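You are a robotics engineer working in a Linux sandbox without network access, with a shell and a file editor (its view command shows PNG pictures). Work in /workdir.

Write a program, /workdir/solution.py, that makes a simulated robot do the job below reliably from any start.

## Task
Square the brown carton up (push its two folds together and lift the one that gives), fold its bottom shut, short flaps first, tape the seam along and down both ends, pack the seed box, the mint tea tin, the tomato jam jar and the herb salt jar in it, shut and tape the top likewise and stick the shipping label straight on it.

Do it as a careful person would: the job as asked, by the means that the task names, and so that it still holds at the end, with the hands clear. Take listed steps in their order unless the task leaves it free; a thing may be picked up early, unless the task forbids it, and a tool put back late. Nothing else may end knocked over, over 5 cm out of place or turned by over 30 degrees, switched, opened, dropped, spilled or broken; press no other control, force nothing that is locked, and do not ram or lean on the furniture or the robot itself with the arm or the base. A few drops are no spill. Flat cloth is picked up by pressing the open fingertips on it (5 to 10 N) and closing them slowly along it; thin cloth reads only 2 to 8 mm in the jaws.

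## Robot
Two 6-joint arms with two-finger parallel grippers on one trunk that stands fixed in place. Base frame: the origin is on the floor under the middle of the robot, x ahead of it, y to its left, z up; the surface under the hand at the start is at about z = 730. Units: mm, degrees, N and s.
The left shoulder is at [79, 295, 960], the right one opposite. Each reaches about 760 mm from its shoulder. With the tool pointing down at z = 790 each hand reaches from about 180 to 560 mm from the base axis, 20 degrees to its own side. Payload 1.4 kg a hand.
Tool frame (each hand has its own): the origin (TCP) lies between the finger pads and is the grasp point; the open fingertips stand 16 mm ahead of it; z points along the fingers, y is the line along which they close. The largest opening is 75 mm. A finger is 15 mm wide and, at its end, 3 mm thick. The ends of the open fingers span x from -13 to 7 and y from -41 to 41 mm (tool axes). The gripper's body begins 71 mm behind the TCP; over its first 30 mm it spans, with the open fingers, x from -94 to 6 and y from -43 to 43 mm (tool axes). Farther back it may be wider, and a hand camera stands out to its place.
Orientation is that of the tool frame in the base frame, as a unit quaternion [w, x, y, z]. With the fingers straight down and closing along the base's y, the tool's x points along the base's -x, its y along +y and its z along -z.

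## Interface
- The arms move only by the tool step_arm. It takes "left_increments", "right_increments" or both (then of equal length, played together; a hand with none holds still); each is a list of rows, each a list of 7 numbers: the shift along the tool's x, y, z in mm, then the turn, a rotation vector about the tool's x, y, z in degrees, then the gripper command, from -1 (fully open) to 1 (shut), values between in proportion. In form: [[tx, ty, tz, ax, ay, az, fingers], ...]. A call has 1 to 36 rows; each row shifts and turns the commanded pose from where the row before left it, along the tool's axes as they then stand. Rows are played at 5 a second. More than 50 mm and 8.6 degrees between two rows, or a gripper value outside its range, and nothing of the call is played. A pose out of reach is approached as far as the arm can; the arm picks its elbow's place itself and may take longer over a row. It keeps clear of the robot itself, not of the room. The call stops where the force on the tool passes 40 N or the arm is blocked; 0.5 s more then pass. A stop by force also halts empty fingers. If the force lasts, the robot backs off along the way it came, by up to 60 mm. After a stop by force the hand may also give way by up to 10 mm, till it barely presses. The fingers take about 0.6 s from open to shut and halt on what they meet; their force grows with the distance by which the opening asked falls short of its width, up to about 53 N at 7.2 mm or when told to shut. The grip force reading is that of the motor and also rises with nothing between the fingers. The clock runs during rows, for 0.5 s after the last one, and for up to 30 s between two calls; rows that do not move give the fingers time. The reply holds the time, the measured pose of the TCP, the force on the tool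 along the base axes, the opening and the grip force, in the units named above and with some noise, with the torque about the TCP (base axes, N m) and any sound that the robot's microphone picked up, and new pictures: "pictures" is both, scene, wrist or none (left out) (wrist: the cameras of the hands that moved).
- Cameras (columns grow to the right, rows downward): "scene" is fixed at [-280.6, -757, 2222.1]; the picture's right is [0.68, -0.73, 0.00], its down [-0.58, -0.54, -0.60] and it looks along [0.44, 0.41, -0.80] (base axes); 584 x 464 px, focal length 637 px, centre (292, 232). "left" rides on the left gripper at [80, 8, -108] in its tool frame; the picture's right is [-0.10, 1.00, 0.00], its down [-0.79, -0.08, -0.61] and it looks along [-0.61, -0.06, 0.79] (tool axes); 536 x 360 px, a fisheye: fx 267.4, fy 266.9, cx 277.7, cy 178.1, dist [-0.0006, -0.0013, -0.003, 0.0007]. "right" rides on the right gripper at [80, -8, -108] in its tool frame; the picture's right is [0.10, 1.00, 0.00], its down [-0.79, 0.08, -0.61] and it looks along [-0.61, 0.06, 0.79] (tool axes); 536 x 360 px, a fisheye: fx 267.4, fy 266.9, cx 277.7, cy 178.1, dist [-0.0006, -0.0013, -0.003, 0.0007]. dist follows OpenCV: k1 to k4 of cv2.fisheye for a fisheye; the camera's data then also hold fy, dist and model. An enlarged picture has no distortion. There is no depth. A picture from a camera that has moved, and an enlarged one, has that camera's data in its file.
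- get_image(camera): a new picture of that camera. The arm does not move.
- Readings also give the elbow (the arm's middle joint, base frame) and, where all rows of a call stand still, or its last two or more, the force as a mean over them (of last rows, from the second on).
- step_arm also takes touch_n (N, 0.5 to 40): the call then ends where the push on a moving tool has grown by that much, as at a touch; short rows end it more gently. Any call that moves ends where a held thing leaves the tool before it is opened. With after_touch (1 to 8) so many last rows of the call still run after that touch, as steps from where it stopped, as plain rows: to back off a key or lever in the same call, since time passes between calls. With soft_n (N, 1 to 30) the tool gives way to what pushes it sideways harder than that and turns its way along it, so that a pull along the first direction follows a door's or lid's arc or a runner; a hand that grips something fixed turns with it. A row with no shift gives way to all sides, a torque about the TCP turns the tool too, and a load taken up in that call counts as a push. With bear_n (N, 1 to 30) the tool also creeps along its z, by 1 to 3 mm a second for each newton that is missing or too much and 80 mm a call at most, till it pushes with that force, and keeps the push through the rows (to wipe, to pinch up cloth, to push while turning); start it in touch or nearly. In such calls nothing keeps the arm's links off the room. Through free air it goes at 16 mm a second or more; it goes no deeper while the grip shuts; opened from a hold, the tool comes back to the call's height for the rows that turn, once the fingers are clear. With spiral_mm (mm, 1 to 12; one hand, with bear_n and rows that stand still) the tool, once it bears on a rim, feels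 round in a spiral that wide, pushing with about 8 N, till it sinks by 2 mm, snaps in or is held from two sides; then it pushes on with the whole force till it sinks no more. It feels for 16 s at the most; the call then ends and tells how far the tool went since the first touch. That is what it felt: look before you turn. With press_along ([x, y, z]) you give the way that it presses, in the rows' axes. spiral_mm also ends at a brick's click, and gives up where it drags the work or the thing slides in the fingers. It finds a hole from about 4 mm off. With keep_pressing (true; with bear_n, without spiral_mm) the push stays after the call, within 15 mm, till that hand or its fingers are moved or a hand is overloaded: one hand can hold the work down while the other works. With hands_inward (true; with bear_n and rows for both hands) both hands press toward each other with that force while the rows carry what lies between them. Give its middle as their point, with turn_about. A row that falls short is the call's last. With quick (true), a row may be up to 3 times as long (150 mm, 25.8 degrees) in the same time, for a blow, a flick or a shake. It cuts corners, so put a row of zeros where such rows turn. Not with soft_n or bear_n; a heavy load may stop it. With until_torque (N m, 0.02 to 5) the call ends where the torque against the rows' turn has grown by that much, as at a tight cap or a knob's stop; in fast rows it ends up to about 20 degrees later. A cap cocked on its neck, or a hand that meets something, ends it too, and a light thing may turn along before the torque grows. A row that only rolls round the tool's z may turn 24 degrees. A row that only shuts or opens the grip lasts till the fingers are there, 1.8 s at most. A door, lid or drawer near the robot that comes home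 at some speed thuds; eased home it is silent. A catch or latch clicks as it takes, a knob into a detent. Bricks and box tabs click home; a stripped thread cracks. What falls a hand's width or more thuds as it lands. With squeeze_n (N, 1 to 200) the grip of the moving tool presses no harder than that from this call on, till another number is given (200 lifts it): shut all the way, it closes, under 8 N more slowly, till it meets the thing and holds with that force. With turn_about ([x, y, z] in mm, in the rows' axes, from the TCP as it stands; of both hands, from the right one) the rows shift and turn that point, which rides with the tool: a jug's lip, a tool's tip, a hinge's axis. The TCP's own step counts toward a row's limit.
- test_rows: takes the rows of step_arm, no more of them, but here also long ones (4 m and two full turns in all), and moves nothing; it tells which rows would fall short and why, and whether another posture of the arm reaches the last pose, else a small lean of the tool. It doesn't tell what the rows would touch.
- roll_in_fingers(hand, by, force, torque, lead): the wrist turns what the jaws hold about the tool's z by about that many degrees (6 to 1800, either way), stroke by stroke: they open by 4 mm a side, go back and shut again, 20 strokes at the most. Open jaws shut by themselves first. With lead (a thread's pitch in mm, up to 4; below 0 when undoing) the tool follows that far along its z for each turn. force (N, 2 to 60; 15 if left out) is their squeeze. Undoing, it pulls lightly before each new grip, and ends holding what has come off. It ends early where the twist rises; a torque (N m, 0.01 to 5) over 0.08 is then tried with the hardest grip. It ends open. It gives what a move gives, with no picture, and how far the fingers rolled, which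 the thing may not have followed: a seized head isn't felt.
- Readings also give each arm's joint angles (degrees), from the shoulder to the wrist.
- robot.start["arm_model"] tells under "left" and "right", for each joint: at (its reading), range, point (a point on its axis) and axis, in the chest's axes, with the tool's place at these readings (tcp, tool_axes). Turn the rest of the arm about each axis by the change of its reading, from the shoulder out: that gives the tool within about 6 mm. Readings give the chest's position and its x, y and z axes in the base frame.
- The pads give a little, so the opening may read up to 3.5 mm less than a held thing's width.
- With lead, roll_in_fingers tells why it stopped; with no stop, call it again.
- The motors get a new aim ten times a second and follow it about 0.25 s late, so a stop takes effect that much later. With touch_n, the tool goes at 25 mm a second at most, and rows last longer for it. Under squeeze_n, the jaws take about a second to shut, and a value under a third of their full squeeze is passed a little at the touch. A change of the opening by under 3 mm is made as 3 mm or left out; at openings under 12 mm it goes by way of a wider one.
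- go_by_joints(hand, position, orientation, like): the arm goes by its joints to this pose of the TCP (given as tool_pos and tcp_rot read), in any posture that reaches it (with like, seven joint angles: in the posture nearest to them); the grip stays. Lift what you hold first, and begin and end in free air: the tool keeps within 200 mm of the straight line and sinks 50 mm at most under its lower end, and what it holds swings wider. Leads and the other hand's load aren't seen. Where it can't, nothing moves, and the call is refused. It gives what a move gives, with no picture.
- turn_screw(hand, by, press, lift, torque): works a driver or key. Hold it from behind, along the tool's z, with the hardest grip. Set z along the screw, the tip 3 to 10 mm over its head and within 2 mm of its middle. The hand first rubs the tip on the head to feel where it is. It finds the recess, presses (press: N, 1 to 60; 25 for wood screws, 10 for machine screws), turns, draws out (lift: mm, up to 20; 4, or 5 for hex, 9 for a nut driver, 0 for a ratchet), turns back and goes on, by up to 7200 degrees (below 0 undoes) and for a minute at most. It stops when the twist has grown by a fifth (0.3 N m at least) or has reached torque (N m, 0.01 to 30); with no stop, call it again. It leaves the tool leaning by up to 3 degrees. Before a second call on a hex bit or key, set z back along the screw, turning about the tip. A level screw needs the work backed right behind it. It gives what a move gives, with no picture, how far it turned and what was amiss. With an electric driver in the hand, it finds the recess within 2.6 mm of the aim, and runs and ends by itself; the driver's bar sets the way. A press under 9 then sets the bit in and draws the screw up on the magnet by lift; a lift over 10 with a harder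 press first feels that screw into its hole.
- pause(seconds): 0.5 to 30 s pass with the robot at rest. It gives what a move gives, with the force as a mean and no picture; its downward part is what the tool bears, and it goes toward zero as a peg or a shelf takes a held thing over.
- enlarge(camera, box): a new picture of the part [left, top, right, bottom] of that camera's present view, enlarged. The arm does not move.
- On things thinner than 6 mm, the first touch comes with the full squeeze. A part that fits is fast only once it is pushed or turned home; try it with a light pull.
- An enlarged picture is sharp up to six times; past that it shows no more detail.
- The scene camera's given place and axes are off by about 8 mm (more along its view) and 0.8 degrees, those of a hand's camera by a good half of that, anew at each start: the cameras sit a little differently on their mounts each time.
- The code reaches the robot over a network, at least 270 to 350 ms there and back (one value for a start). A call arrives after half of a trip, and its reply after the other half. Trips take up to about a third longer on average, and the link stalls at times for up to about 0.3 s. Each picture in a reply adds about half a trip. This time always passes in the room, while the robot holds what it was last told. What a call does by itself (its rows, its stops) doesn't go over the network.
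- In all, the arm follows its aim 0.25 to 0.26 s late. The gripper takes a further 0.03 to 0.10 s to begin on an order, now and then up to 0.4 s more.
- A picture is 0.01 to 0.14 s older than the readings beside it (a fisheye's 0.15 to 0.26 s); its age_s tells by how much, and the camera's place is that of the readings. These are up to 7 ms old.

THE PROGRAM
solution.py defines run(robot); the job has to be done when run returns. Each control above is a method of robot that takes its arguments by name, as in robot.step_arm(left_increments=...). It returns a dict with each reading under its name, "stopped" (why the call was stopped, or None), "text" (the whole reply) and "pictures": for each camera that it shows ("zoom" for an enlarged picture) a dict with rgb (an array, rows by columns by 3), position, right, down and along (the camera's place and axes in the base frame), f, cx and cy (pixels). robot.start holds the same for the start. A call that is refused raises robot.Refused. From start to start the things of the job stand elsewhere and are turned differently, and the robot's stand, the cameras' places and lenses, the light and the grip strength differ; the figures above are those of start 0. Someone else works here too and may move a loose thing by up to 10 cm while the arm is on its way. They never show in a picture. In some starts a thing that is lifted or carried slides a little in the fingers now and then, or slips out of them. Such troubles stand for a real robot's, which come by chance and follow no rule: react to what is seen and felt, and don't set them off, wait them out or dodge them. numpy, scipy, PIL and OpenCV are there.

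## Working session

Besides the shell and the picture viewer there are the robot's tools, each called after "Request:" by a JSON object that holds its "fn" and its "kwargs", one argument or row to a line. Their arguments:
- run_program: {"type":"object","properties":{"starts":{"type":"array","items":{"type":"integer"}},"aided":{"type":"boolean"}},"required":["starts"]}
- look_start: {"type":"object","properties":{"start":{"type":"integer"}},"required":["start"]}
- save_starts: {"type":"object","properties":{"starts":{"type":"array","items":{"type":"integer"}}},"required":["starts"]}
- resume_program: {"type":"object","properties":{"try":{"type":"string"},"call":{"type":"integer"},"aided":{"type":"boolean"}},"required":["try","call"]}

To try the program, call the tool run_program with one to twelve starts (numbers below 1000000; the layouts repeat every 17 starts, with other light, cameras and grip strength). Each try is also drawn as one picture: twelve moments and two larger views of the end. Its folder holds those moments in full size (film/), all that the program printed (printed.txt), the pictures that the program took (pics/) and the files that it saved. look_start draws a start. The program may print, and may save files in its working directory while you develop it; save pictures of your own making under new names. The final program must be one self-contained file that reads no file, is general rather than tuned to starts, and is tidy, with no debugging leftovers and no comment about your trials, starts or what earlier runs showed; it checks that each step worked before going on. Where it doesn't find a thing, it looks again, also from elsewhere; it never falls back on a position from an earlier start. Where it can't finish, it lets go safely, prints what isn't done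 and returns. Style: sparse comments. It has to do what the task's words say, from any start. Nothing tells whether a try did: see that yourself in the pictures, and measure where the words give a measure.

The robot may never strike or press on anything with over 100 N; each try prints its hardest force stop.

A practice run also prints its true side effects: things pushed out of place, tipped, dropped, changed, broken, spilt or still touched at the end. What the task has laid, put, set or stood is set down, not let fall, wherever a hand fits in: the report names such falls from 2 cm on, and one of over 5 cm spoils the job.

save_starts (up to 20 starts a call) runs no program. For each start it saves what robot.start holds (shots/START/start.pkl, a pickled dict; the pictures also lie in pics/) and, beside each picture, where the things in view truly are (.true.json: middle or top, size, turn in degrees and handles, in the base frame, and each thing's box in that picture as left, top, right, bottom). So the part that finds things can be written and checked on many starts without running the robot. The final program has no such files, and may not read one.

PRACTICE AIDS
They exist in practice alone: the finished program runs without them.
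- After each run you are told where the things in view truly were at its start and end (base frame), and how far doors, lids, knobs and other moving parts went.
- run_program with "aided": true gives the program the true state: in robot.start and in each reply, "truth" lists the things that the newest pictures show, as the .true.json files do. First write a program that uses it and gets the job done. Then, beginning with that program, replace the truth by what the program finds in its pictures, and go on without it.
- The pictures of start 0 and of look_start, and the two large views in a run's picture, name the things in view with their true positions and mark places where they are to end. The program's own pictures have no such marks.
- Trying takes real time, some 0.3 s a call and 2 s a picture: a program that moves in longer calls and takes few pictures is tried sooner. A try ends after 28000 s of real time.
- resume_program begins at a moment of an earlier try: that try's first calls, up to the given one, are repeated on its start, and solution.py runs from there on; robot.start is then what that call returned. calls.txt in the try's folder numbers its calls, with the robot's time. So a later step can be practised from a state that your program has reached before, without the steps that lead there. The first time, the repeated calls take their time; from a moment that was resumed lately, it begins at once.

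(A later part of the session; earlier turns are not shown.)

```bash
cd /workdir; wc -l src/*.py; cat src/h_items.py
```

```text
   169 src/a_geom.py
   287 src/b_arm.py
   283 src/c_vision.py
    78 src/d_shapes.py
   217 src/e_look.py
   179 src/f_poses.py
   117 src/g_plan.py
   273 src/h_items.py
   263 src/i_carton.py
   236 src/j_tape.py
   108 src/k_job.py
  2210 total
# ---------------------------------------------------------------- the items

UNDER = block((0, 1500), (-1000, 1000), (600, TABLE - 9))
FLOOR = TABLE + 2 * CARD
TILTS = (0, 10, -10, 22, -18, 35, -26, 45, 53)

# Where the items go in the carton, and by how much they may lean outwards as they are set down on an edge.
SLOTS = {SEED: ((46,), (0,), (20, 24)), TIN: ((-6, 2, -14), (69,), (0, 8, 14)), JAM: ((-6, 2, -14), (-70,), (0, 8, 14)), SALT: ((-14,), (0, 6, -6), (0, 6))}
BESIDE = (-20, 195, 0)  # where both hands reach an item, in the carton's frame
Transfer = namedtuple('Transfer', 'ease hand tilt z pick put level', defaults=[None] * 6)


def size_of(parts):
    return np.ptp(corners_of(parts), axis=0)


def bearing_of(hand, place):
    return np.degrees(np.arctan2(place[1] - 300 * SIDE[hand], place[0] - 60))


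def grip_azimuths(parts, yaw):
    """The directions in which the hand may lean with its jaws across the thing's narrow side."""
    length, width, _ = size_of(parts)
    if len(parts[0].outline) > 4 and abs(parts[0].T[2, 2]) > 0.9:
        return list(range(0, 360, 15))
    return [yaw + turn for turn in (0, 180) * int(width < length + 3) + (90, 270) * int(length < width + 3)]


def grips(hand, spot, z, tilt, lifts, level=TABLE):
    """Poses over the spot (x, y, azimuth, lean); high up the tool leans outwards, as the wrist must."""
    bearing, lean = bearing_of(hand, spot), sum(spot[3:])
    side = np.sign(sin(bearing - spot[2]))
    T = frame(*spot[:3], level) @ pose(-25 * side * Y, rot(X, side * lean)) @ pose((0, 25 * side, z), pointing(0, tilt))
    return [pose(T[:3, 3] + up * Z, rot(rot(Z, bearing) @ Y, min(lean - max(up - 90, 0) / 7, 0)) @ T[:3, :3]) for up in lifts]


def lifts_over(level):
    return (0, 20, 45, 75) + (110, 150, 190) * (level > TABLE)


def reaching(hand, C, x, y, azimuth, lean, *grip):
    return grips(hand, (*planar(C @ frame(x, y, azimuth)), lean), *grip)


PACKING = Task([
    Reach('right', lambda C, _: [T for k in ((-6, 69, -90, 8, 56, -18), (-6, -70, 90, 8, 54, -18), (46, 0, 90, 20, 27, 0)) for T in reaching('right', C, *k, (0, 75, 190), FLOOR)], (0,), 60),
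    *(Reach(h, lambda C, azimuth, h=h: reaching(h, C, *BESIDE[:2], azimuth, 0, 45, 0, (0, 75)), (0, 45, -45), 75) for h in SIDE), *CARRYING.values(),
], (0, -8, 8), ys=(-119, 255))


class Handling(Planning):
    def free_spots(self, name):
        """Places on bare table with room for an item and for the fingers around it."""
        return self.vacant(self.ground, name, 62)

    def picks(self, name, hand, place, plan, floor=-np.inf):
        shape = self.known[name].parts
        azimuths = sorted(grip_azimuths(shape, place[2]), key=lambda a: abs(wrap(a - bearing_of(hand, place))))
        reach = Reach(hand, lambda _, spot: grips(hand, spot, plan.z, plan.tilt, (0, 35, 75)),
                      [(*place[:2], a) for a in azimuths], min(size_of(shape)[:2].min() + 20, 75))
        return self.ease(reach, None, self.obstacles(name) + [UNDER], floor)

    def puts(self, name, hand, spots, level):
        """For each way to hold the item, the best of the spots to set it down on."""
        size, plans = size_of(self.known[name].parts), []
        for k, (z, tilt) in enumerate(itertools.product(np.maximum(size[2] - (14, 8), (22, 27)), TILTS)):
            reach = Reach(hand, lambda _, spot: grips(hand, spot, z, tilt, lifts_over(level), level), spots, size[:2].min() + 7)
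            easy, put = self.ease(reach, None, self.obstacles(name) + [UNDER], max([p.ease - 3 for p in plans], default=-np.inf) if level > TABLE else 0)
            if put is not None:
                plans.append(Transfer(min(easy, 5.5 - 2.5 * (tilt > 40)) - 0.04 * k, hand, tilt, z, None, put, level))
        return sorted(plans, key=lambda plan: -plan.ease)

    def with_pick(self, name, plans):
        best = Transfer(-np.inf)
        for plan in plans:
            if plan.ease > best.ease:
                easy, pick = self.picks(name, plan.hand, self.known[name].place, plan, best.ease)
                best = best if pick is None else plan._replace(ease=min(easy, plan.ease), pick=pick)
        return best

    def find_again(self, name, views, hand):
        """Find a thing at its known place, near it, or else anywhere."""
        old = self.known[name]
        seen = examine(old.parts, old.place, views)
        if seen.score < 0.42:
            views = views + self.look(hand, around(old.place, 120, 40) + 30 * Z, 2, (260, 380))
            seen = max(examine(old.parts, old.place, views), self.search(name, views, around(old.place, 150), True), key=lambda s: s.score)
        return self.note(name, seen) if seen.score > 0.4 else self.seek(name, views, True)

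    def transfer(self, name, plan):
        """Carry an item as planned; False if it is not where the plan took it to be."""
        hand, arm, old = plan.hand, self.arms[plan.hand], self.known[name]
        size, width = size_of(old.parts), size_of(old.parts)[:2].min()
        self.park(OTHER[hand])
        self.travel(hand, grips(hand, plan.pick, plan.z, plan.tilt, [75])[0], min(width + 20, 75), hold=2)
        self.find_again(name, [self.view(hand)], hand)
        seen = self.known[name]
        azimuth = min(grip_azimuths(seen.parts, seen.place[2]), key=lambda a: abs(wrap(a - plan.pick[2])))
        if seen.parts is not old.parts or distance((*seen.place[:2], wrap(azimuth - plan.pick[2])), (*plan.pick[:2], 0)) > 20:
            return False
        pick = grips(hand, (*seen.place[:2], azimuth), plan.z, plan.tilt, (0, 20, 45, 75))
        put = grips(hand, plan.put, plan.z, plan.tilt, lifts_over(plan.level), plan.level)
        if gap(arm.now(), pick[-1])[0] > 30:
            self.travel(hand, pick[-1])
        self.known[name] = seen._replace(score=0)
        self.move(**{hand: pick[2::-1]}, mm=14, hold=2)
        self.jaws(hand, 0, hold=4, squeeze_n=35)
        arm.carried = np.array([(*apply(inv(pick[0]), corners_of(self.things.pop(name)).mean(0)), size.max() / 2 + 5)])
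        try:
            self.check_grip(hand, width)
            self.move(**{hand: pick[-1]}, mm=15)
            self.set_down(hand, put, width)
        except Slipped:
            self.known[name] = seen._replace(place=vec(*self.tip(hand)[:2], 0), score=0)
            self.let_loose(hand, width, put[-1])
            raise
        except Trouble:
            self.move(**{hand: [T for T in put if T[2, 3] > self.tip(hand, 0 * Z)[2]] or arm.now()}, mm=15)
            self.set_down(hand, pick, width)
            self.let_loose(hand, width, *pick[1:])
            raise
        self.known[name] = seen._replace(place=vec(*plan.put[:2], seen.place[2] + plan.put[2] - azimuth))
        self.things[name] = placed(seen.parts, frame(*self.known[name].place, plan.level))
        self.let_loose(hand, width, *put[1:])
        return True

    def set_down(self, hand, poses, width):
        self.travel(hand, poses[-1], hold=1, speed=0.8)
        self.check_grip(hand, width)
        self.move(**{hand: poses[:0:-1]}, mm=12, hold=1)
        self.move(**{hand: poses[0]}, mm=6, hold=2)
        if self.tip(hand, 0 * Z)[2] > poses[0][2, 3] + 12:
            raise Trouble('the hand does not get down')

    def let_loose(self, hand, width, *way_up):
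        self.jaws(hand, min(width + 9, 75))
        self.arms[hand].release()
        if len(way_up) > 1:
            self.move(**{hand: list(way_up)}, mm=18)
        else:
            self.rise(hand, by=np.clip(way_up[0][2, 3] - self.tip(hand, 0 * Z)[2], 0, 150))

    def check_grip(self, hand, width):
        if abs(self.width(hand) + 1 - width) > 6:
            raise Slipped(f'the jaws read {self.width(hand)} mm')

    def drag(self, name, top, spare, balls, force):
        """Draw a thing that is too far off to be gripped nearer, with a fingertip on its top or spare mm short of that."""
        parts, ways = self.obstacles(name, 'beyond'), []

        def stroke(toward, shift, tilt, roll, short):
            return [touch(pose(), top + short * rot(Z, toward) @ -X + way * shift + up * Z, pointing(toward, tilt, roll), TIP, force * (pull * unit(shift) - press * Z))
                    for way, up, press, pull in ((0, 55, 0, 0), (0, 0, 0, 0), (0, 0, 1, 0), (1, 0, 1, 0.45), (1, 0, 0, 0), (1, 55, 0, 0))]

        for hand, turn in itertools.product(SIDE, (0, 20, -20, 40, -40)):
            toward = bearing_of(hand, top)
            shift = rot(Z, toward + turn) @ (-80 * X)
            options = list(itertools.product([toward], [shift], (45, 55, 65), (90, -90), (0, spare)))
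            easy, option = self.ease(Reach(hand, lambda _, o: stroke(*o), options), None, parts)
            lane = np.vstack([balls_at(pose(way * shift), balls) for way in (0.5, 1)])
            if top[0] + shift[0] > self.edge + 45:
                ways.append((min(easy, clearance(lane, parts) / 2) - abs(turn) / 40, hand, option))
        easy, hand, option = max(ways, key=lambda way: way[0], default=[-np.inf] * 3)
        if easy < -6:
            return False
        aims = stroke(*option)
        self.park(OTHER[hand])
        self.travel(hand, aims[0], 0)
        self.move(**{hand: aims[1:3]}, mm=8, hold=2)
        self.move(**{hand: aims[3:]}, mm=7)
        self.note(name, self.known[name]._replace(place=self.known[name].place + option[1]))
        self.jaws(hand, 75, hold=0)
        self.find_again(name, self.look(hand, around(self.known[name].place, 60, 30) + 20 * Z), hand)
        return True

    def draw_near(self, name):
        (x, y, _), size = self.known[name].place, size_of(self.known[name].parts)
        spare = np.clip(size[:2].min() / 2 - 0.6 * size[2] - 3, 0, 10)
        return self.drag(name, vec(x, y, TABLE + size[2]), spare, np.array([(x, y, TABLE + 15, 38)]), 6)

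    def bring(self, name, choose):
        """Make the transfers that choose(number of rounds so far) plans, until it plans none or the item is packed."""
        for rounds in range(10):
            if self.known[name].score == 0:
                self.recover(name)
            plan = None if name in self.packed else choose(rounds)
            if plan is None:
                return
            try:
                if plan.ease < -1 and self.draw_near(name):
                    continue
                if plan.ease < -8:
                    break
                if self.transfer(name, plan) and plan.level > TABLE:
                    self.packed.add(name)
            except Trouble as trouble:
                print(f'{name}: {trouble}')
        raise Trouble(f'the {name} could not be moved')

    def recover(self, name):
        """Find an item that fell."""
        place = self.known[name].place
        if self.top != ON_BOTTOM or np.linalg.norm(place[:2] - self.box[:2]) > 170 or not self.find_inside(name):
            self.seek(name, self.look('left' if place[1] > 0 else 'right', around(place, 120, 40) + 20 * Z, 2), True)

    def find_inside(self, name):
        spots = apply(frame(*self.box[:3], FLOOR), grid(range(-63, 64, 9), range(-99, 100, 9), [30]))
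        others = [cylinder(44, (FLOOR, FLOOR + 70), None, self.known[n].place[:2]) for n in self.packed]
        spots = spots[np.min([np.ones(len(spots))] + [part.distance(spots) for part in others], 0) > 0]
        colours = ' '.join(part.colour for part in ITEMS[name]).replace('gold', 'yellow')
        self.park('left')
        self.jaws('right', 75, hold=0)
        views = self.look('right', spots, 3, (280, 380), 0.05)
        hits = spots[np.any([in_sight(v, spots, self.things['carton'] + others) & (v.shows(colours, spots)[0] > 0.6) for v in views], 0)]
        if len(hits) < 10:
            return False
        self.note(name, Seen([cylinder(36, (0, 66), None)], vec(*np.median(hits, 0)[:2], 0), 1))
        self.packed.add(name)
        return True

    def clear_room(self):
        taken = self.work_room()

        def choose(_):
            here, gap_at = self.known[name].place, lambda s: min(spacing(np.array([(*s[:2], TABLE + 30, 0)]), taken), 58)
            better = [s for s in self.free_spots(name) if gap_at(s) > gap_at(here) + 8]
            if clearance(taken, self.things[name]) > 10 or not better:
                return None
            best = sorted(better, key=lambda s: np.linalg.norm(s[:2] - here[:2]) - 20 * gap_at(s))
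            spots = [(*s[:2], bearing_of('left', s) + turn) for s in best[:40:2] for turn in (0, 50, -50)]
            return self.with_pick(name, self.puts(name, 'left', spots, TABLE))

        for name in sorted(ITEMS, key=lambda n: -self.known[n].place[1]):
            with suppress(Trouble):
                self.bring(name, choose)

    def hand_over(self, name, packing):
        """The left hand's transfer to a spot from which the right hand can pack the item."""
        offset, beside, rated = grip_azimuths(self.known[name].parts, 0)[0], apply(frame(*self.box[:3]), BESIDE), []
        for s in sorted(self.free_spots(name), key=lambda s: np.linalg.norm(s - beside))[:150]:
            for azimuth in bearing_of('left', s) + vec(0, 45, -45):
                if sum(easy > 5 for easy, _ in rated) < 24:
                    rated.append((self.picks(name, 'right', (*s[:2], azimuth - offset), packing, 0)[0], (*s[:2], azimuth)))
        least = min(5, max(rated, default=[0])[0] - 1.5)
        return self.with_pick(name, self.puts(name, 'left', [spot for easy, spot in rated if easy > least][:24], TABLE))

    def slots(self, name):
        """Places in the carton for an item: its own ones or, if another item lies there, those with most room."""
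        C, (xs, ys, leans) = frame(*self.box[:3]), SLOTS[name]
        others = [part for n in self.packed for part in self.things[n]]
        room = lambda s: clearance(np.array([(*s[:2], FLOOR + 15, 27)]), others)
        spots = [s for s in apply(C, grid(xs, ys)) if room(s) > 0] or sorted(apply(C, grid((-14, 8, 30), range(-70, 71, 14))), key=room)[-4:]
        return [(*s[:2], self.box[2] + side + turn, lean) for lean in leans for turn in (0, 8, -8) for side in (90, -90) for s in spots]

    def pack(self):
        def plan(rounds):
            plans = self.puts(name, 'right', self.slots(name), FLOOR)
            direct = self.with_pick(name, plans)
            if direct.ease > min(plans[0].ease - 0.7, ENOUGH) - 0.6 * rounds:
                return direct
            passing = self.hand_over(name, plans[0])
            return passing if passing.ease > min(direct.ease, 1) else direct

        def choose(rounds):
            before, chosen = self.box, plan(rounds)
            if chosen.level == FLOOR and distance(self.locate_standing(before), before) > 3:
                return plan(rounds)
            return chosen

        for name in SLOTS:
            self.bring(name, choose)
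```

```bash
cd /workdir; cat src/f_poses.py src/g_plan.py
```

```text
# ---------------------------------------------------------------- how the hands meet the carton

# What one hand has to reach in a step: aims(frame, option) for one of the options.
Reach = namedtuple('Reach', 'hand aims options opening carried beside', defaults=((0,), 0, EMPTY, None))


def tip_on_flat(C, hand, way, force=0, drag=(0, 0), up=0):
    s, (turn, tilt) = SIDE[hand], way
    spot = apply(C, (0, -80 + 135 * s, (9, 12)[s < 0] + up))
    bearing = np.degrees(np.arctan2(spot[1] - 300 * s, spot[0] - 60))
    return touch(pose(), spot, pointing(bearing + turn, tilt), vec(7, 0, 16), (*drag, -force))


def tip_at_fold(C, hand, y, z, tilt, force=(0, 0), lean=10):
    s = SIDE[hand]
    return touch(C, (0, y, z), rot(X, -s * tilt) @ rot(Y, -lean) @ DOWN, vec(4, -3 * s, 16), (0, *force))


def tips_at_folds(C, left_up, right_up, force, left_tilt, right_tilt):
    """Both tips on the folds, with the walls that meet on the table raised by the angles."""
    left = vec(-121 + 2 * LONG * cos(left_up), 2 * LONG * sin(left_up))
    right = vec(-121 - 2 * WIDE * cos(right_up), 2 * WIDE * sin(right_up))
    push = unit(right - left) * force
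    under = (3 + left_up / 5) * min(left_up / 12, 1) - 1
    return (tip_at_fold(C, 'left', left[0] - 2, left[1] - under, left_tilt, push),
            tip_at_fold(C, 'right', right[0] - 3 * sin(right_up), right[1] - 3 - 7 * sin(right_up), right_tilt, -push))


OPENING = ((12, 0, 22, 33, 8), (10, 10, 20, 30, 12), (5, 22, 17, 22, 20), (0, 32, 14, 15, 25), (0, 45, 10, 15, 25), (0, 60, 6, 18, 25))
OVERFOLD = ((0, 73, 5, 25, 15), (12, 72, 6, 32, 15), (25, 70, 6, 38, 15), (30, 80, 6, 42, 12), (33, 90, 6, 45, 10), (35, 98, 5, 50, 10), (36, 105, 5, 52, 10))
UNFOLD = ((33, 90, 4, 48, 10), (25, 85, 4, 42, 10), (15, 85, 3, 42, 10), (6, 85, 2, 40, 10), (0, 82, 0, 36, 10), (0, 65, 0, 36, 10))

# Standing the tube up: its angle, the share of the way, the hand's roll and the lift.
RAISING = ((0, 0, 28, 0), (10, 0, 28, 0), (20, 0.02, 28, 0), (30, 0.07, 30, 8), (40, 0.25, 45, 15), (50, 0.51, 60, 18),
           (60, 0.78, 72, 22), (70, 1, 80, 25), (72, 1, 80, 6))
LOWERING = ((80, 1, 80, 3), (90, 1, 80, 3))


def slanted(slant, back):
    along = vec(cos(slant), -sin(slant), 0)
    return pose(-back * along, axes(along, np.cross(Z, along)))


def raising_entry(C, slant, back=0):
    return C @ pose((-117, 25, 2 * WIDE + 1.5 * CARD), rot(Y, 28)) @ slanted(slant, back)


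def raising_grip(start, end, angle, way, roll, up, slant, back=0):
    """The left hand on the upper bottom flap; start and end are the frames of the lying and the standing tube."""
    foot = blend(start @ pose((HIGH + FLAP, 0, 0)), end @ pose((-71, 0, 0)), way)
    hinge = rot(Y, angle) @ (-2 * HIGH - FLAP, 25, 2 * WIDE + 1.5 * CARD) + up * Z
    return foot @ pose(hinge, rot(Y, roll)) @ pose(-66 * X) @ slanted(slant, back)


def side_grip(C, hand, x, z, turn, out=0, force=0):
    """A fingertip's corner on an end wall, which may swing about it."""
    s = SIDE[hand]
    R = rot(Y, turn) @ rot(X, -s * (45 if s > 0 else 32)) @ rot(Y, -25) @ DOWN
    return touch(C, (x, s * (LONG + CARD + out), z), R, vec(7, -3 * s, 16), (0, -s * force, 0))


TURNS = {'left': (0, -12, 12, -24), 'right': (-8, -20, 4, -32)}


# The following frames lie on the carton's axis, at the height of the long flaps' creases.

def short_push(C, hand, angle, turn, force=0):
    """Both open fingertips on a short flap."""
    s, radius = SIDE[hand], np.interp(angle, (90, 120), (62, 54))
    normal = vec(0, s * cos(angle), sin(angle))
    R = rot(normal, turn) @ pointing(-90 * s, np.interp(angle, (60, 90, 120), (44, 42, 38)))
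    spot = vec(0, s * (LONG - radius * sin(angle)), radius * cos(angle) - CARD) + CARD * normal
    return touch(C, spot, R, min((vec(-8, 0, 16), vec(7, 0, 16)), key=lambda edge: R @ edge @ normal), -force * normal)


def long_pinch(C, side, angle, tilt, back=0, up=0):
    """The left hand on the end of the back flap (side 1) or of the front flap (side -1)."""
    fold = rot(Y, -side * angle)
    R = fold @ pointing(-90, tilt)
    return touch(C, vec(side * WIDE, 82.5 - 2.5 * side, up) + fold @ (side * CARD / 2, 0, 47) - back * R[:, 2], R, vec(7, 0, 16))


def truing_pinch(C, hand, square, tilt, up=0, flap=0):
    """The left hand on the back flap or the right hand on the front flap of the skewed carton."""
    s, R = SIDE[hand], pointing(-90 * SIDE[hand], tilt)
    spot = s * vec(WIDE * sin(square) + CARD / 2 - 66 * sin(flap), 48 - WIDE * cos(square), 0) + (66 * cos(flap) + up) * Z
    return touch(C, spot, R, vec(0, 0, 0))


def iron(C, z):
    """The right hand's tip on one short flap and its heel on the other."""
    return touch(C, (-24, 0, z), pointing(88, 39, 180), vec(-52, 0, -22))


def back_press(C, azimuth, z, force=0):
    return touch(C, (30, -25, z), pointing(azimuth, 29, 180), vec(-8, 0, 16), (0, 0, -force))


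def spread(C, hand, tilt, x, up=0, force=0):
    """A fingertip inside the back flap (left hand) or the front flap (right hand)."""
    s = SIDE[hand]
    return touch(C, (s * x, 5 * s, 58 + up), pointing(-90 * s, tilt), TIP, (s * force, 0, 0))


def bridge(C, z, tilt, force=0):
    """The left hand's open fingers on both long flaps."""
    return touch(C, (0, 70, CARD + z), pointing(-90, tilt), vec(7, 0, 16), (0, 0, -force))


def corner_pin(C, z, way, force=0):
    return touch(C, (56, 75, CARD + z), pointing(*way, -90), TIP, (0, 0, -force))


GUN_GRIP = pose((-48, -17, 27), rot(Z, 180) @ DOWN)


def roller_at(C, y, z, slope, force=(0, 0), grip=GUN_GRIP):
    """The gun in the plane of the seam, its roller's middle at y and z over the top; at slope 90 it points down."""
    G = C @ pose((0, y, CARD + z), rot(X, slope - 90) @ axes(-X, -Z)) @ pose(-ROLLER)
    return Aim(G @ grip, C[:3, :3] @ (0, *force), apply(inv(grip), ROLLER))


def label_pinch(F, tilt, x=0, z=0):
    """F is the label's frame, on its face."""
    return F @ pose((x - 54, 0, z + 2), pointing(0, tilt, 90))


def label_seat(C, side):
    return C @ pose((37 * side, 0, CARD), rot(Z, -90))


def label_press(F, x, up, force=0):
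    return touch(F, (x, 0, up), pointing(0, 50), vec(7, 0, 16), (0, 0, -force))


def holding(hand, *grips):
    return Reach(hand, lambda C, turn: [side_grip(C, hand, x, z, turn, *k) for x, z in grips for k in ((30,), (0, 11))], TURNS[hand])


SLANTS = (60, 68, 52, 76)
SQUARED = pose((-2, -28, 0))  # how the wall on the table moves while the carton is opened
PIVOTS = (((-50, -62), (-40, -31), (-15, 4), (-5, 14), (-5, -48)), ((-27, -98), (-15, -66), (0, -43), (0, -87)))

SLIDING = {h: Reach(h, lambda frames, way, h=h: [tip_on_flat(C, h, way, force, up=up) for C in frames for force, up in ((8, 0), (0, 60))],
                    list(itertools.product((0, -25, 25, -45), (20, 30)))) for h in SIDE}
TAKING_UP = Reach('left', lambda C, slant: [raising_entry(C, slant, 70), raising_entry(C, slant), raising_grip(C, C, *RAISING[3], slant)], SLANTS, 75)
PUTTING_DOWN = Reach('left', lambda C, slant: [raising_grip(shifted(C, -ON_FLAPS * Z), shifted(C, -ON_FLAPS * Z), *k, slant) for k in (RAISING[-2], LOWERING[-1])], SLANTS, 45)
TRUING = {h: Reach(h, lambda C, tilt, h=h: [truing_pinch(C, h, a, tilt, b) for a, b in ((80, 38), (106, 0), (92, 38))], tilts, 40)
          for h, tilts in (('left', (60, 68, 52)), ('right', (35, 45, 25)))}
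SHORT_FLAPS = {h: Reach(h, lambda C, turn, h=h: [short_push(C, h, a, turn, 3 * (a > 0)) for a in (-18, 30, 80, 115)], (0, 8, -8, 16, -16, 24), 40) for h in SIDE}
PINCHING = {s: Reach('left', lambda C, tilt, s=s: [long_pinch(C, s, a, tilt, b) for a, b in ((-4, 50), (0, 0), (45, 0), (78, 0), (78, 45))], tilts, 10)
            for s, tilts in ((1, (75, 82, 68, 88)), (-1, (88, 82, 94)))}
IRONING = Reach('right', lambda C, azimuth: [iron(C, 100), iron(C, -8), back_press(C, azimuth, 80), back_press(C, azimuth, CARD, 10)], (100, 95, 88))
SPREADING = {h: Reach(h, lambda C, tilt, h=h: [spread(C, h, tilt, 55, 45), spread(C, h, tilt, 92, 0, 3)], tilts) for h, tilts in (('left', (48, 55, 40)), ('right', (25, 35, 15)))}
BRIDGING = Reach('left', lambda C, tilt: [bridge(C, 70, tilt), bridge(C, 0, tilt, 21)], (32, 40, 48, 24), 75)
ROLLING = Reach('right', lambda C, _: [roller_at(C, *k) for k in ((130, -58, 39, (-5, -1)), (135, 12, 39, (0, -4)), (160, -40, 54), (-170, -40, 120),
                                                               (-130, -55, 120, (6, 0)), (-100, 12, 85, (0, -9)))], (0,), 22, balls_at(inv(GUN_GRIP), GUN_BALLS))
PINNING = Reach('left', lambda C, way: [corner_pin(C, 2, way, 14), corner_pin(C, 40, way)], ((-140, 54), (-130, 56), (-137, 60), (-130, 62), (-148, 56)), beside=ROLLING)
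SEATING = Reach('left', lambda C, o: [label_pinch(label_seat(C, o[0]), o[1], *k) for k in ((18, 90), (0, 2), (-45, 30))] + [label_press(label_seat(C, o[0]), x, 0, 8) for x in (-45, 45)],
                list(itertools.product((-1, 1), (63, 68, 58))), 10)
CARRYING = {h: holding(h, (0, -34)) for h in SIDE}
TURNING = {h: holding(h, PIVOTS[0][0], PIVOTS[0][3], PIVOTS[1][0]) for h in SIDE}

# What a step asks of the carton's place: the hands' reach, the room on the table, how far it may stand over the edge
# and spheres that it has to leave free.
Task = namedtuple('Task', 'reaches yaws xs ys overhang free', defaults=((-84, 84), (-119, 119), -8, EMPTY))
SQUARING = Task([
    Reach('left', lambda C, slant: TAKING_UP.aims(C @ SQUARED, slant), SLANTS, 75),
    Reach('left', lambda C, _: [tip_at_fold(C, 'left', 100, 0, 8, (0, -5)), tip_at_fold(C, 'left', 104, 45, 33, (-46, -5))] + [tips_at_folds(C, *k)[0] for k in (OVERFOLD[0], OVERFOLD[-1], UNFOLD[-1])]),
    Reach('right', lambda C, _: [tip_at_fold(C, 'right', -283, 0, 8), tip_at_fold(C, 'right', -283, 0, 8, (32, -12))] + [tips_at_folds(C, *k)[1] for k in (OPENING[3], OVERFOLD[-1])]),
], (0, -8, 8, 16), (-131, 131), (-275, 115), 30)
FOLDING = Task([*PINCHING.values(), IRONING, *SHORT_FLAPS.values(), *CARRYING.values()], (0, -8, 8))
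STANDING_UP = FOLDING._replace(reaches=FOLDING.reaches + [PUTTING_DOWN, *TRUING.values()])
TAPING = Task([ROLLING, PINNING, BRIDGING, *CARRYING.values()], (36, 31, 41, 26, 45))
TURNING_OVER = Task([*TURNING.values(), *CARRYING.values()], (0, -8, 8, 16), (-135, 115), overhang=30)
LABELLING = Task([SEATING, *CARRYING.values()], (30, 20, 10, 0, 40))
OPENING_OUT = Task([*SPREADING.values(), *CARRYING.values()], (0, -8, 8, 16))


# ---------------------------------------------------------------- where to work

AMPLE, ENOUGH = 8.0, 3.0  # degrees from the joints' limits, or half the mm from other things


def footprint(task, place):
    spots = grid(np.linspace(*task.xs, 9), np.linspace(*task.ys, 13), [15])
    return np.c_[apply(frame(*place), spots), np.zeros(len(spots))]


def distance(a, b):
    return np.linalg.norm((np.subtract(a[:3], b[:3])) * (1, 1, 2))


class Planning(Looking):
    top = LYING

    def filled_by(self, reach, C, option):
        arm = self.arms[reach.hand]
        return np.vstack([arm.balls(arm.joints_for(aim)[0], reach.opening, reach.carried) for aim in reach.aims(C, option)])

    def ease(self, reach, C, parts=(), floor=-np.inf):
        """How well a hand reaches its aims, with the best of the options, and that option."""
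        arm, best = self.arms[reach.hand], (floor, None)
        other = self.filled_by(reach.beside, C, 0) if reach.beside else None
        for option in reach.options:
            least = AMPLE
            for aim in reach.aims(C, option):
                q, margin = arm.joints_for(aim)
                least = min(least, margin)
                if least > best[0]:
                    balls = arm.balls(q, reach.opening, reach.carried)
                    least = min(least, clearance(balls, [*parts, *BODY]) / 2, spacing(balls, other) / 2 if reach.beside else least)
                if least <= best[0]:
                    break
            best = max(best, (least, option), key=lambda b: b[0])
            if least == AMPLE:
                break
        return best if best[1] is not None else (-np.inf, None)

    def option(self, reach, C):
        return self.ease(reach, C, self.obstacles('carton'))[1]

    def suited(self, task, top, place, parts, floor=-np.inf):
        ground = footprint(task, place)
        least = min(AMPLE, clearance(ground, parts) / 2, ENOUGH + (ground[:, 0].min() + task.overhang - self.edge) / 2,
                    clearance(task.free, [block(task.xs, task.ys, (0, top), T=frame(*place))]) / 2 - 3)
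        for reach in task.reaches:
            if least > floor:
                least = min(least, self.ease(reach, frame(*place, TABLE + top), parts, floor)[0])
        return least

    def place_for(self, task, top, here, parts, enough=ENOUGH):
        """The present place if it suits the task enough, else the nearest that suits it well."""
        if self.suited(task, top, here[:3], parts, enough - 1) >= enough:
            return vec(*here[:3])
        best = -np.inf, None
        for place in sorted(grid(range(305, 541, 15), range(-270, 1, 15), task.yaws), key=lambda p: distance(p, here)):
            cost = distance(place, here) / 45
            if AMPLE - cost > best[0]:
                best = max(best, (self.suited(task, top, place, parts, best[0] + cost) - cost, place), key=lambda b: b[0])
        return best[1]

    def sweep(self, task, top, place, parts):
        """Spheres that fill what the carton and the arms take up in a task."""
        C = frame(*place, TABLE + top)
        return np.vstack([footprint(task, place)] + [self.filled_by(r, C, self.ease(r, C, parts)[1]) for r in task.reaches])

    def fixtures(self, task):
        return self.obstacles('carton', *ITEMS, *['gun'] * (task is TAPING))

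    def work_room(self):
        """Plan where the carton is to be in each step, as if the items were not there."""
        here, self.plan, balls = self.known['carton'].place, {}, []
        for task, top in ((SQUARING, LYING), (STANDING_UP, ON_FLAPS), (TAPING, ON_FLAPS), (TURNING_OVER, ON_FLAPS), (OPENING_OUT, ON_BOTTOM), (PACKING, ON_BOTTOM), (FOLDING, ON_BOTTOM), (TAPING, ON_BOTTOM)):
            place = self.place_for(task, top, here, self.fixtures(task), ENOUGH if task is SQUARING else np.inf)
            balls += [self.sweep(task, top, place, self.fixtures(task)), footprint(task, (here + place) / 2)]
            self.plan[id(task), top] = place
            here = planar(frame(*place) @ SQUARED) if task is SQUARING else place
        balls = np.vstack(balls)
        return balls[balls[:, 2] - balls[:, 3] < TABLE + 110]

    def locate(self, *states, hands=()):
        """Find the carton again; the states (stance, values) are those in which it may be, the likeliest first."""
        self.things['carton'] = carton_at(*states[0])
        points, empty = corners_of(self.things['carton']), [h for h in ('right', 'left') if not len(self.arms[h].carried)]
        self.park(*empty[::-1], clear_of=points)
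        views, spare, starts = self.glance(points), empty * 2, states
        for hand in hands:
            views += self.look(hand, points, 1, (300, 420))
        while True:
            fits = [(stance, fit(partial(carton_at, stance), v, views, (20, 20, 8, 1 + v[3] / 18, 6, 3, 6, 3)[:len(v)])) for stance, v in starts]
            stance, found = max(fits, key=lambda f: f[1].quality * f[1].points)
            if found.quality > 0.68 and (found.doubt[:3] < (2, 2, 1.5)).all() or not spare:
                break
            views += self.look(spare.pop(0), points, 1, (320, 450))
            starts = [(stance, found.values)] + [(s, np.r_[place, v[3:]]) for s, v in states for place in likely_places(
                placed(carton_at(s, np.r_[0, 0, 0, v[3:]]), pose(-TABLE * Z)), views, around(v, 120, 15), v[2] + np.arange(-32, 33, 8), 2)]
        if found.quality < 0.45:
            raise Trouble('the carton is not as it should be')
        self.top, self.box, self.things['carton'] = stance, found.values, carton_at(stance, found.values)
        return self.box

    def locate_standing(self, place, *stages, hands=()):
        guesses = [np.r_[place[:3], 90, flaps] for flaps in stages] or [np.r_[place[:3], self.box[3:]]]
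        return self.locate(*((self.top, g) for g in guesses), hands=hands)

    def locate_moved(self, goal):
        return self.locate(*((self.top, np.r_[self.box[:3] + t * (goal - self.box[:3]), self.box[3:]]) for t in (1, 0.5, 0)))

    def locate_lying(self, place, *squares, hands=()):
        return self.locate(*((LYING, np.r_[place[:3], s]) for s in squares), hands=hands)

    def crease_frame(self):
        return frame(*self.box[:3], TABLE + self.top)
```

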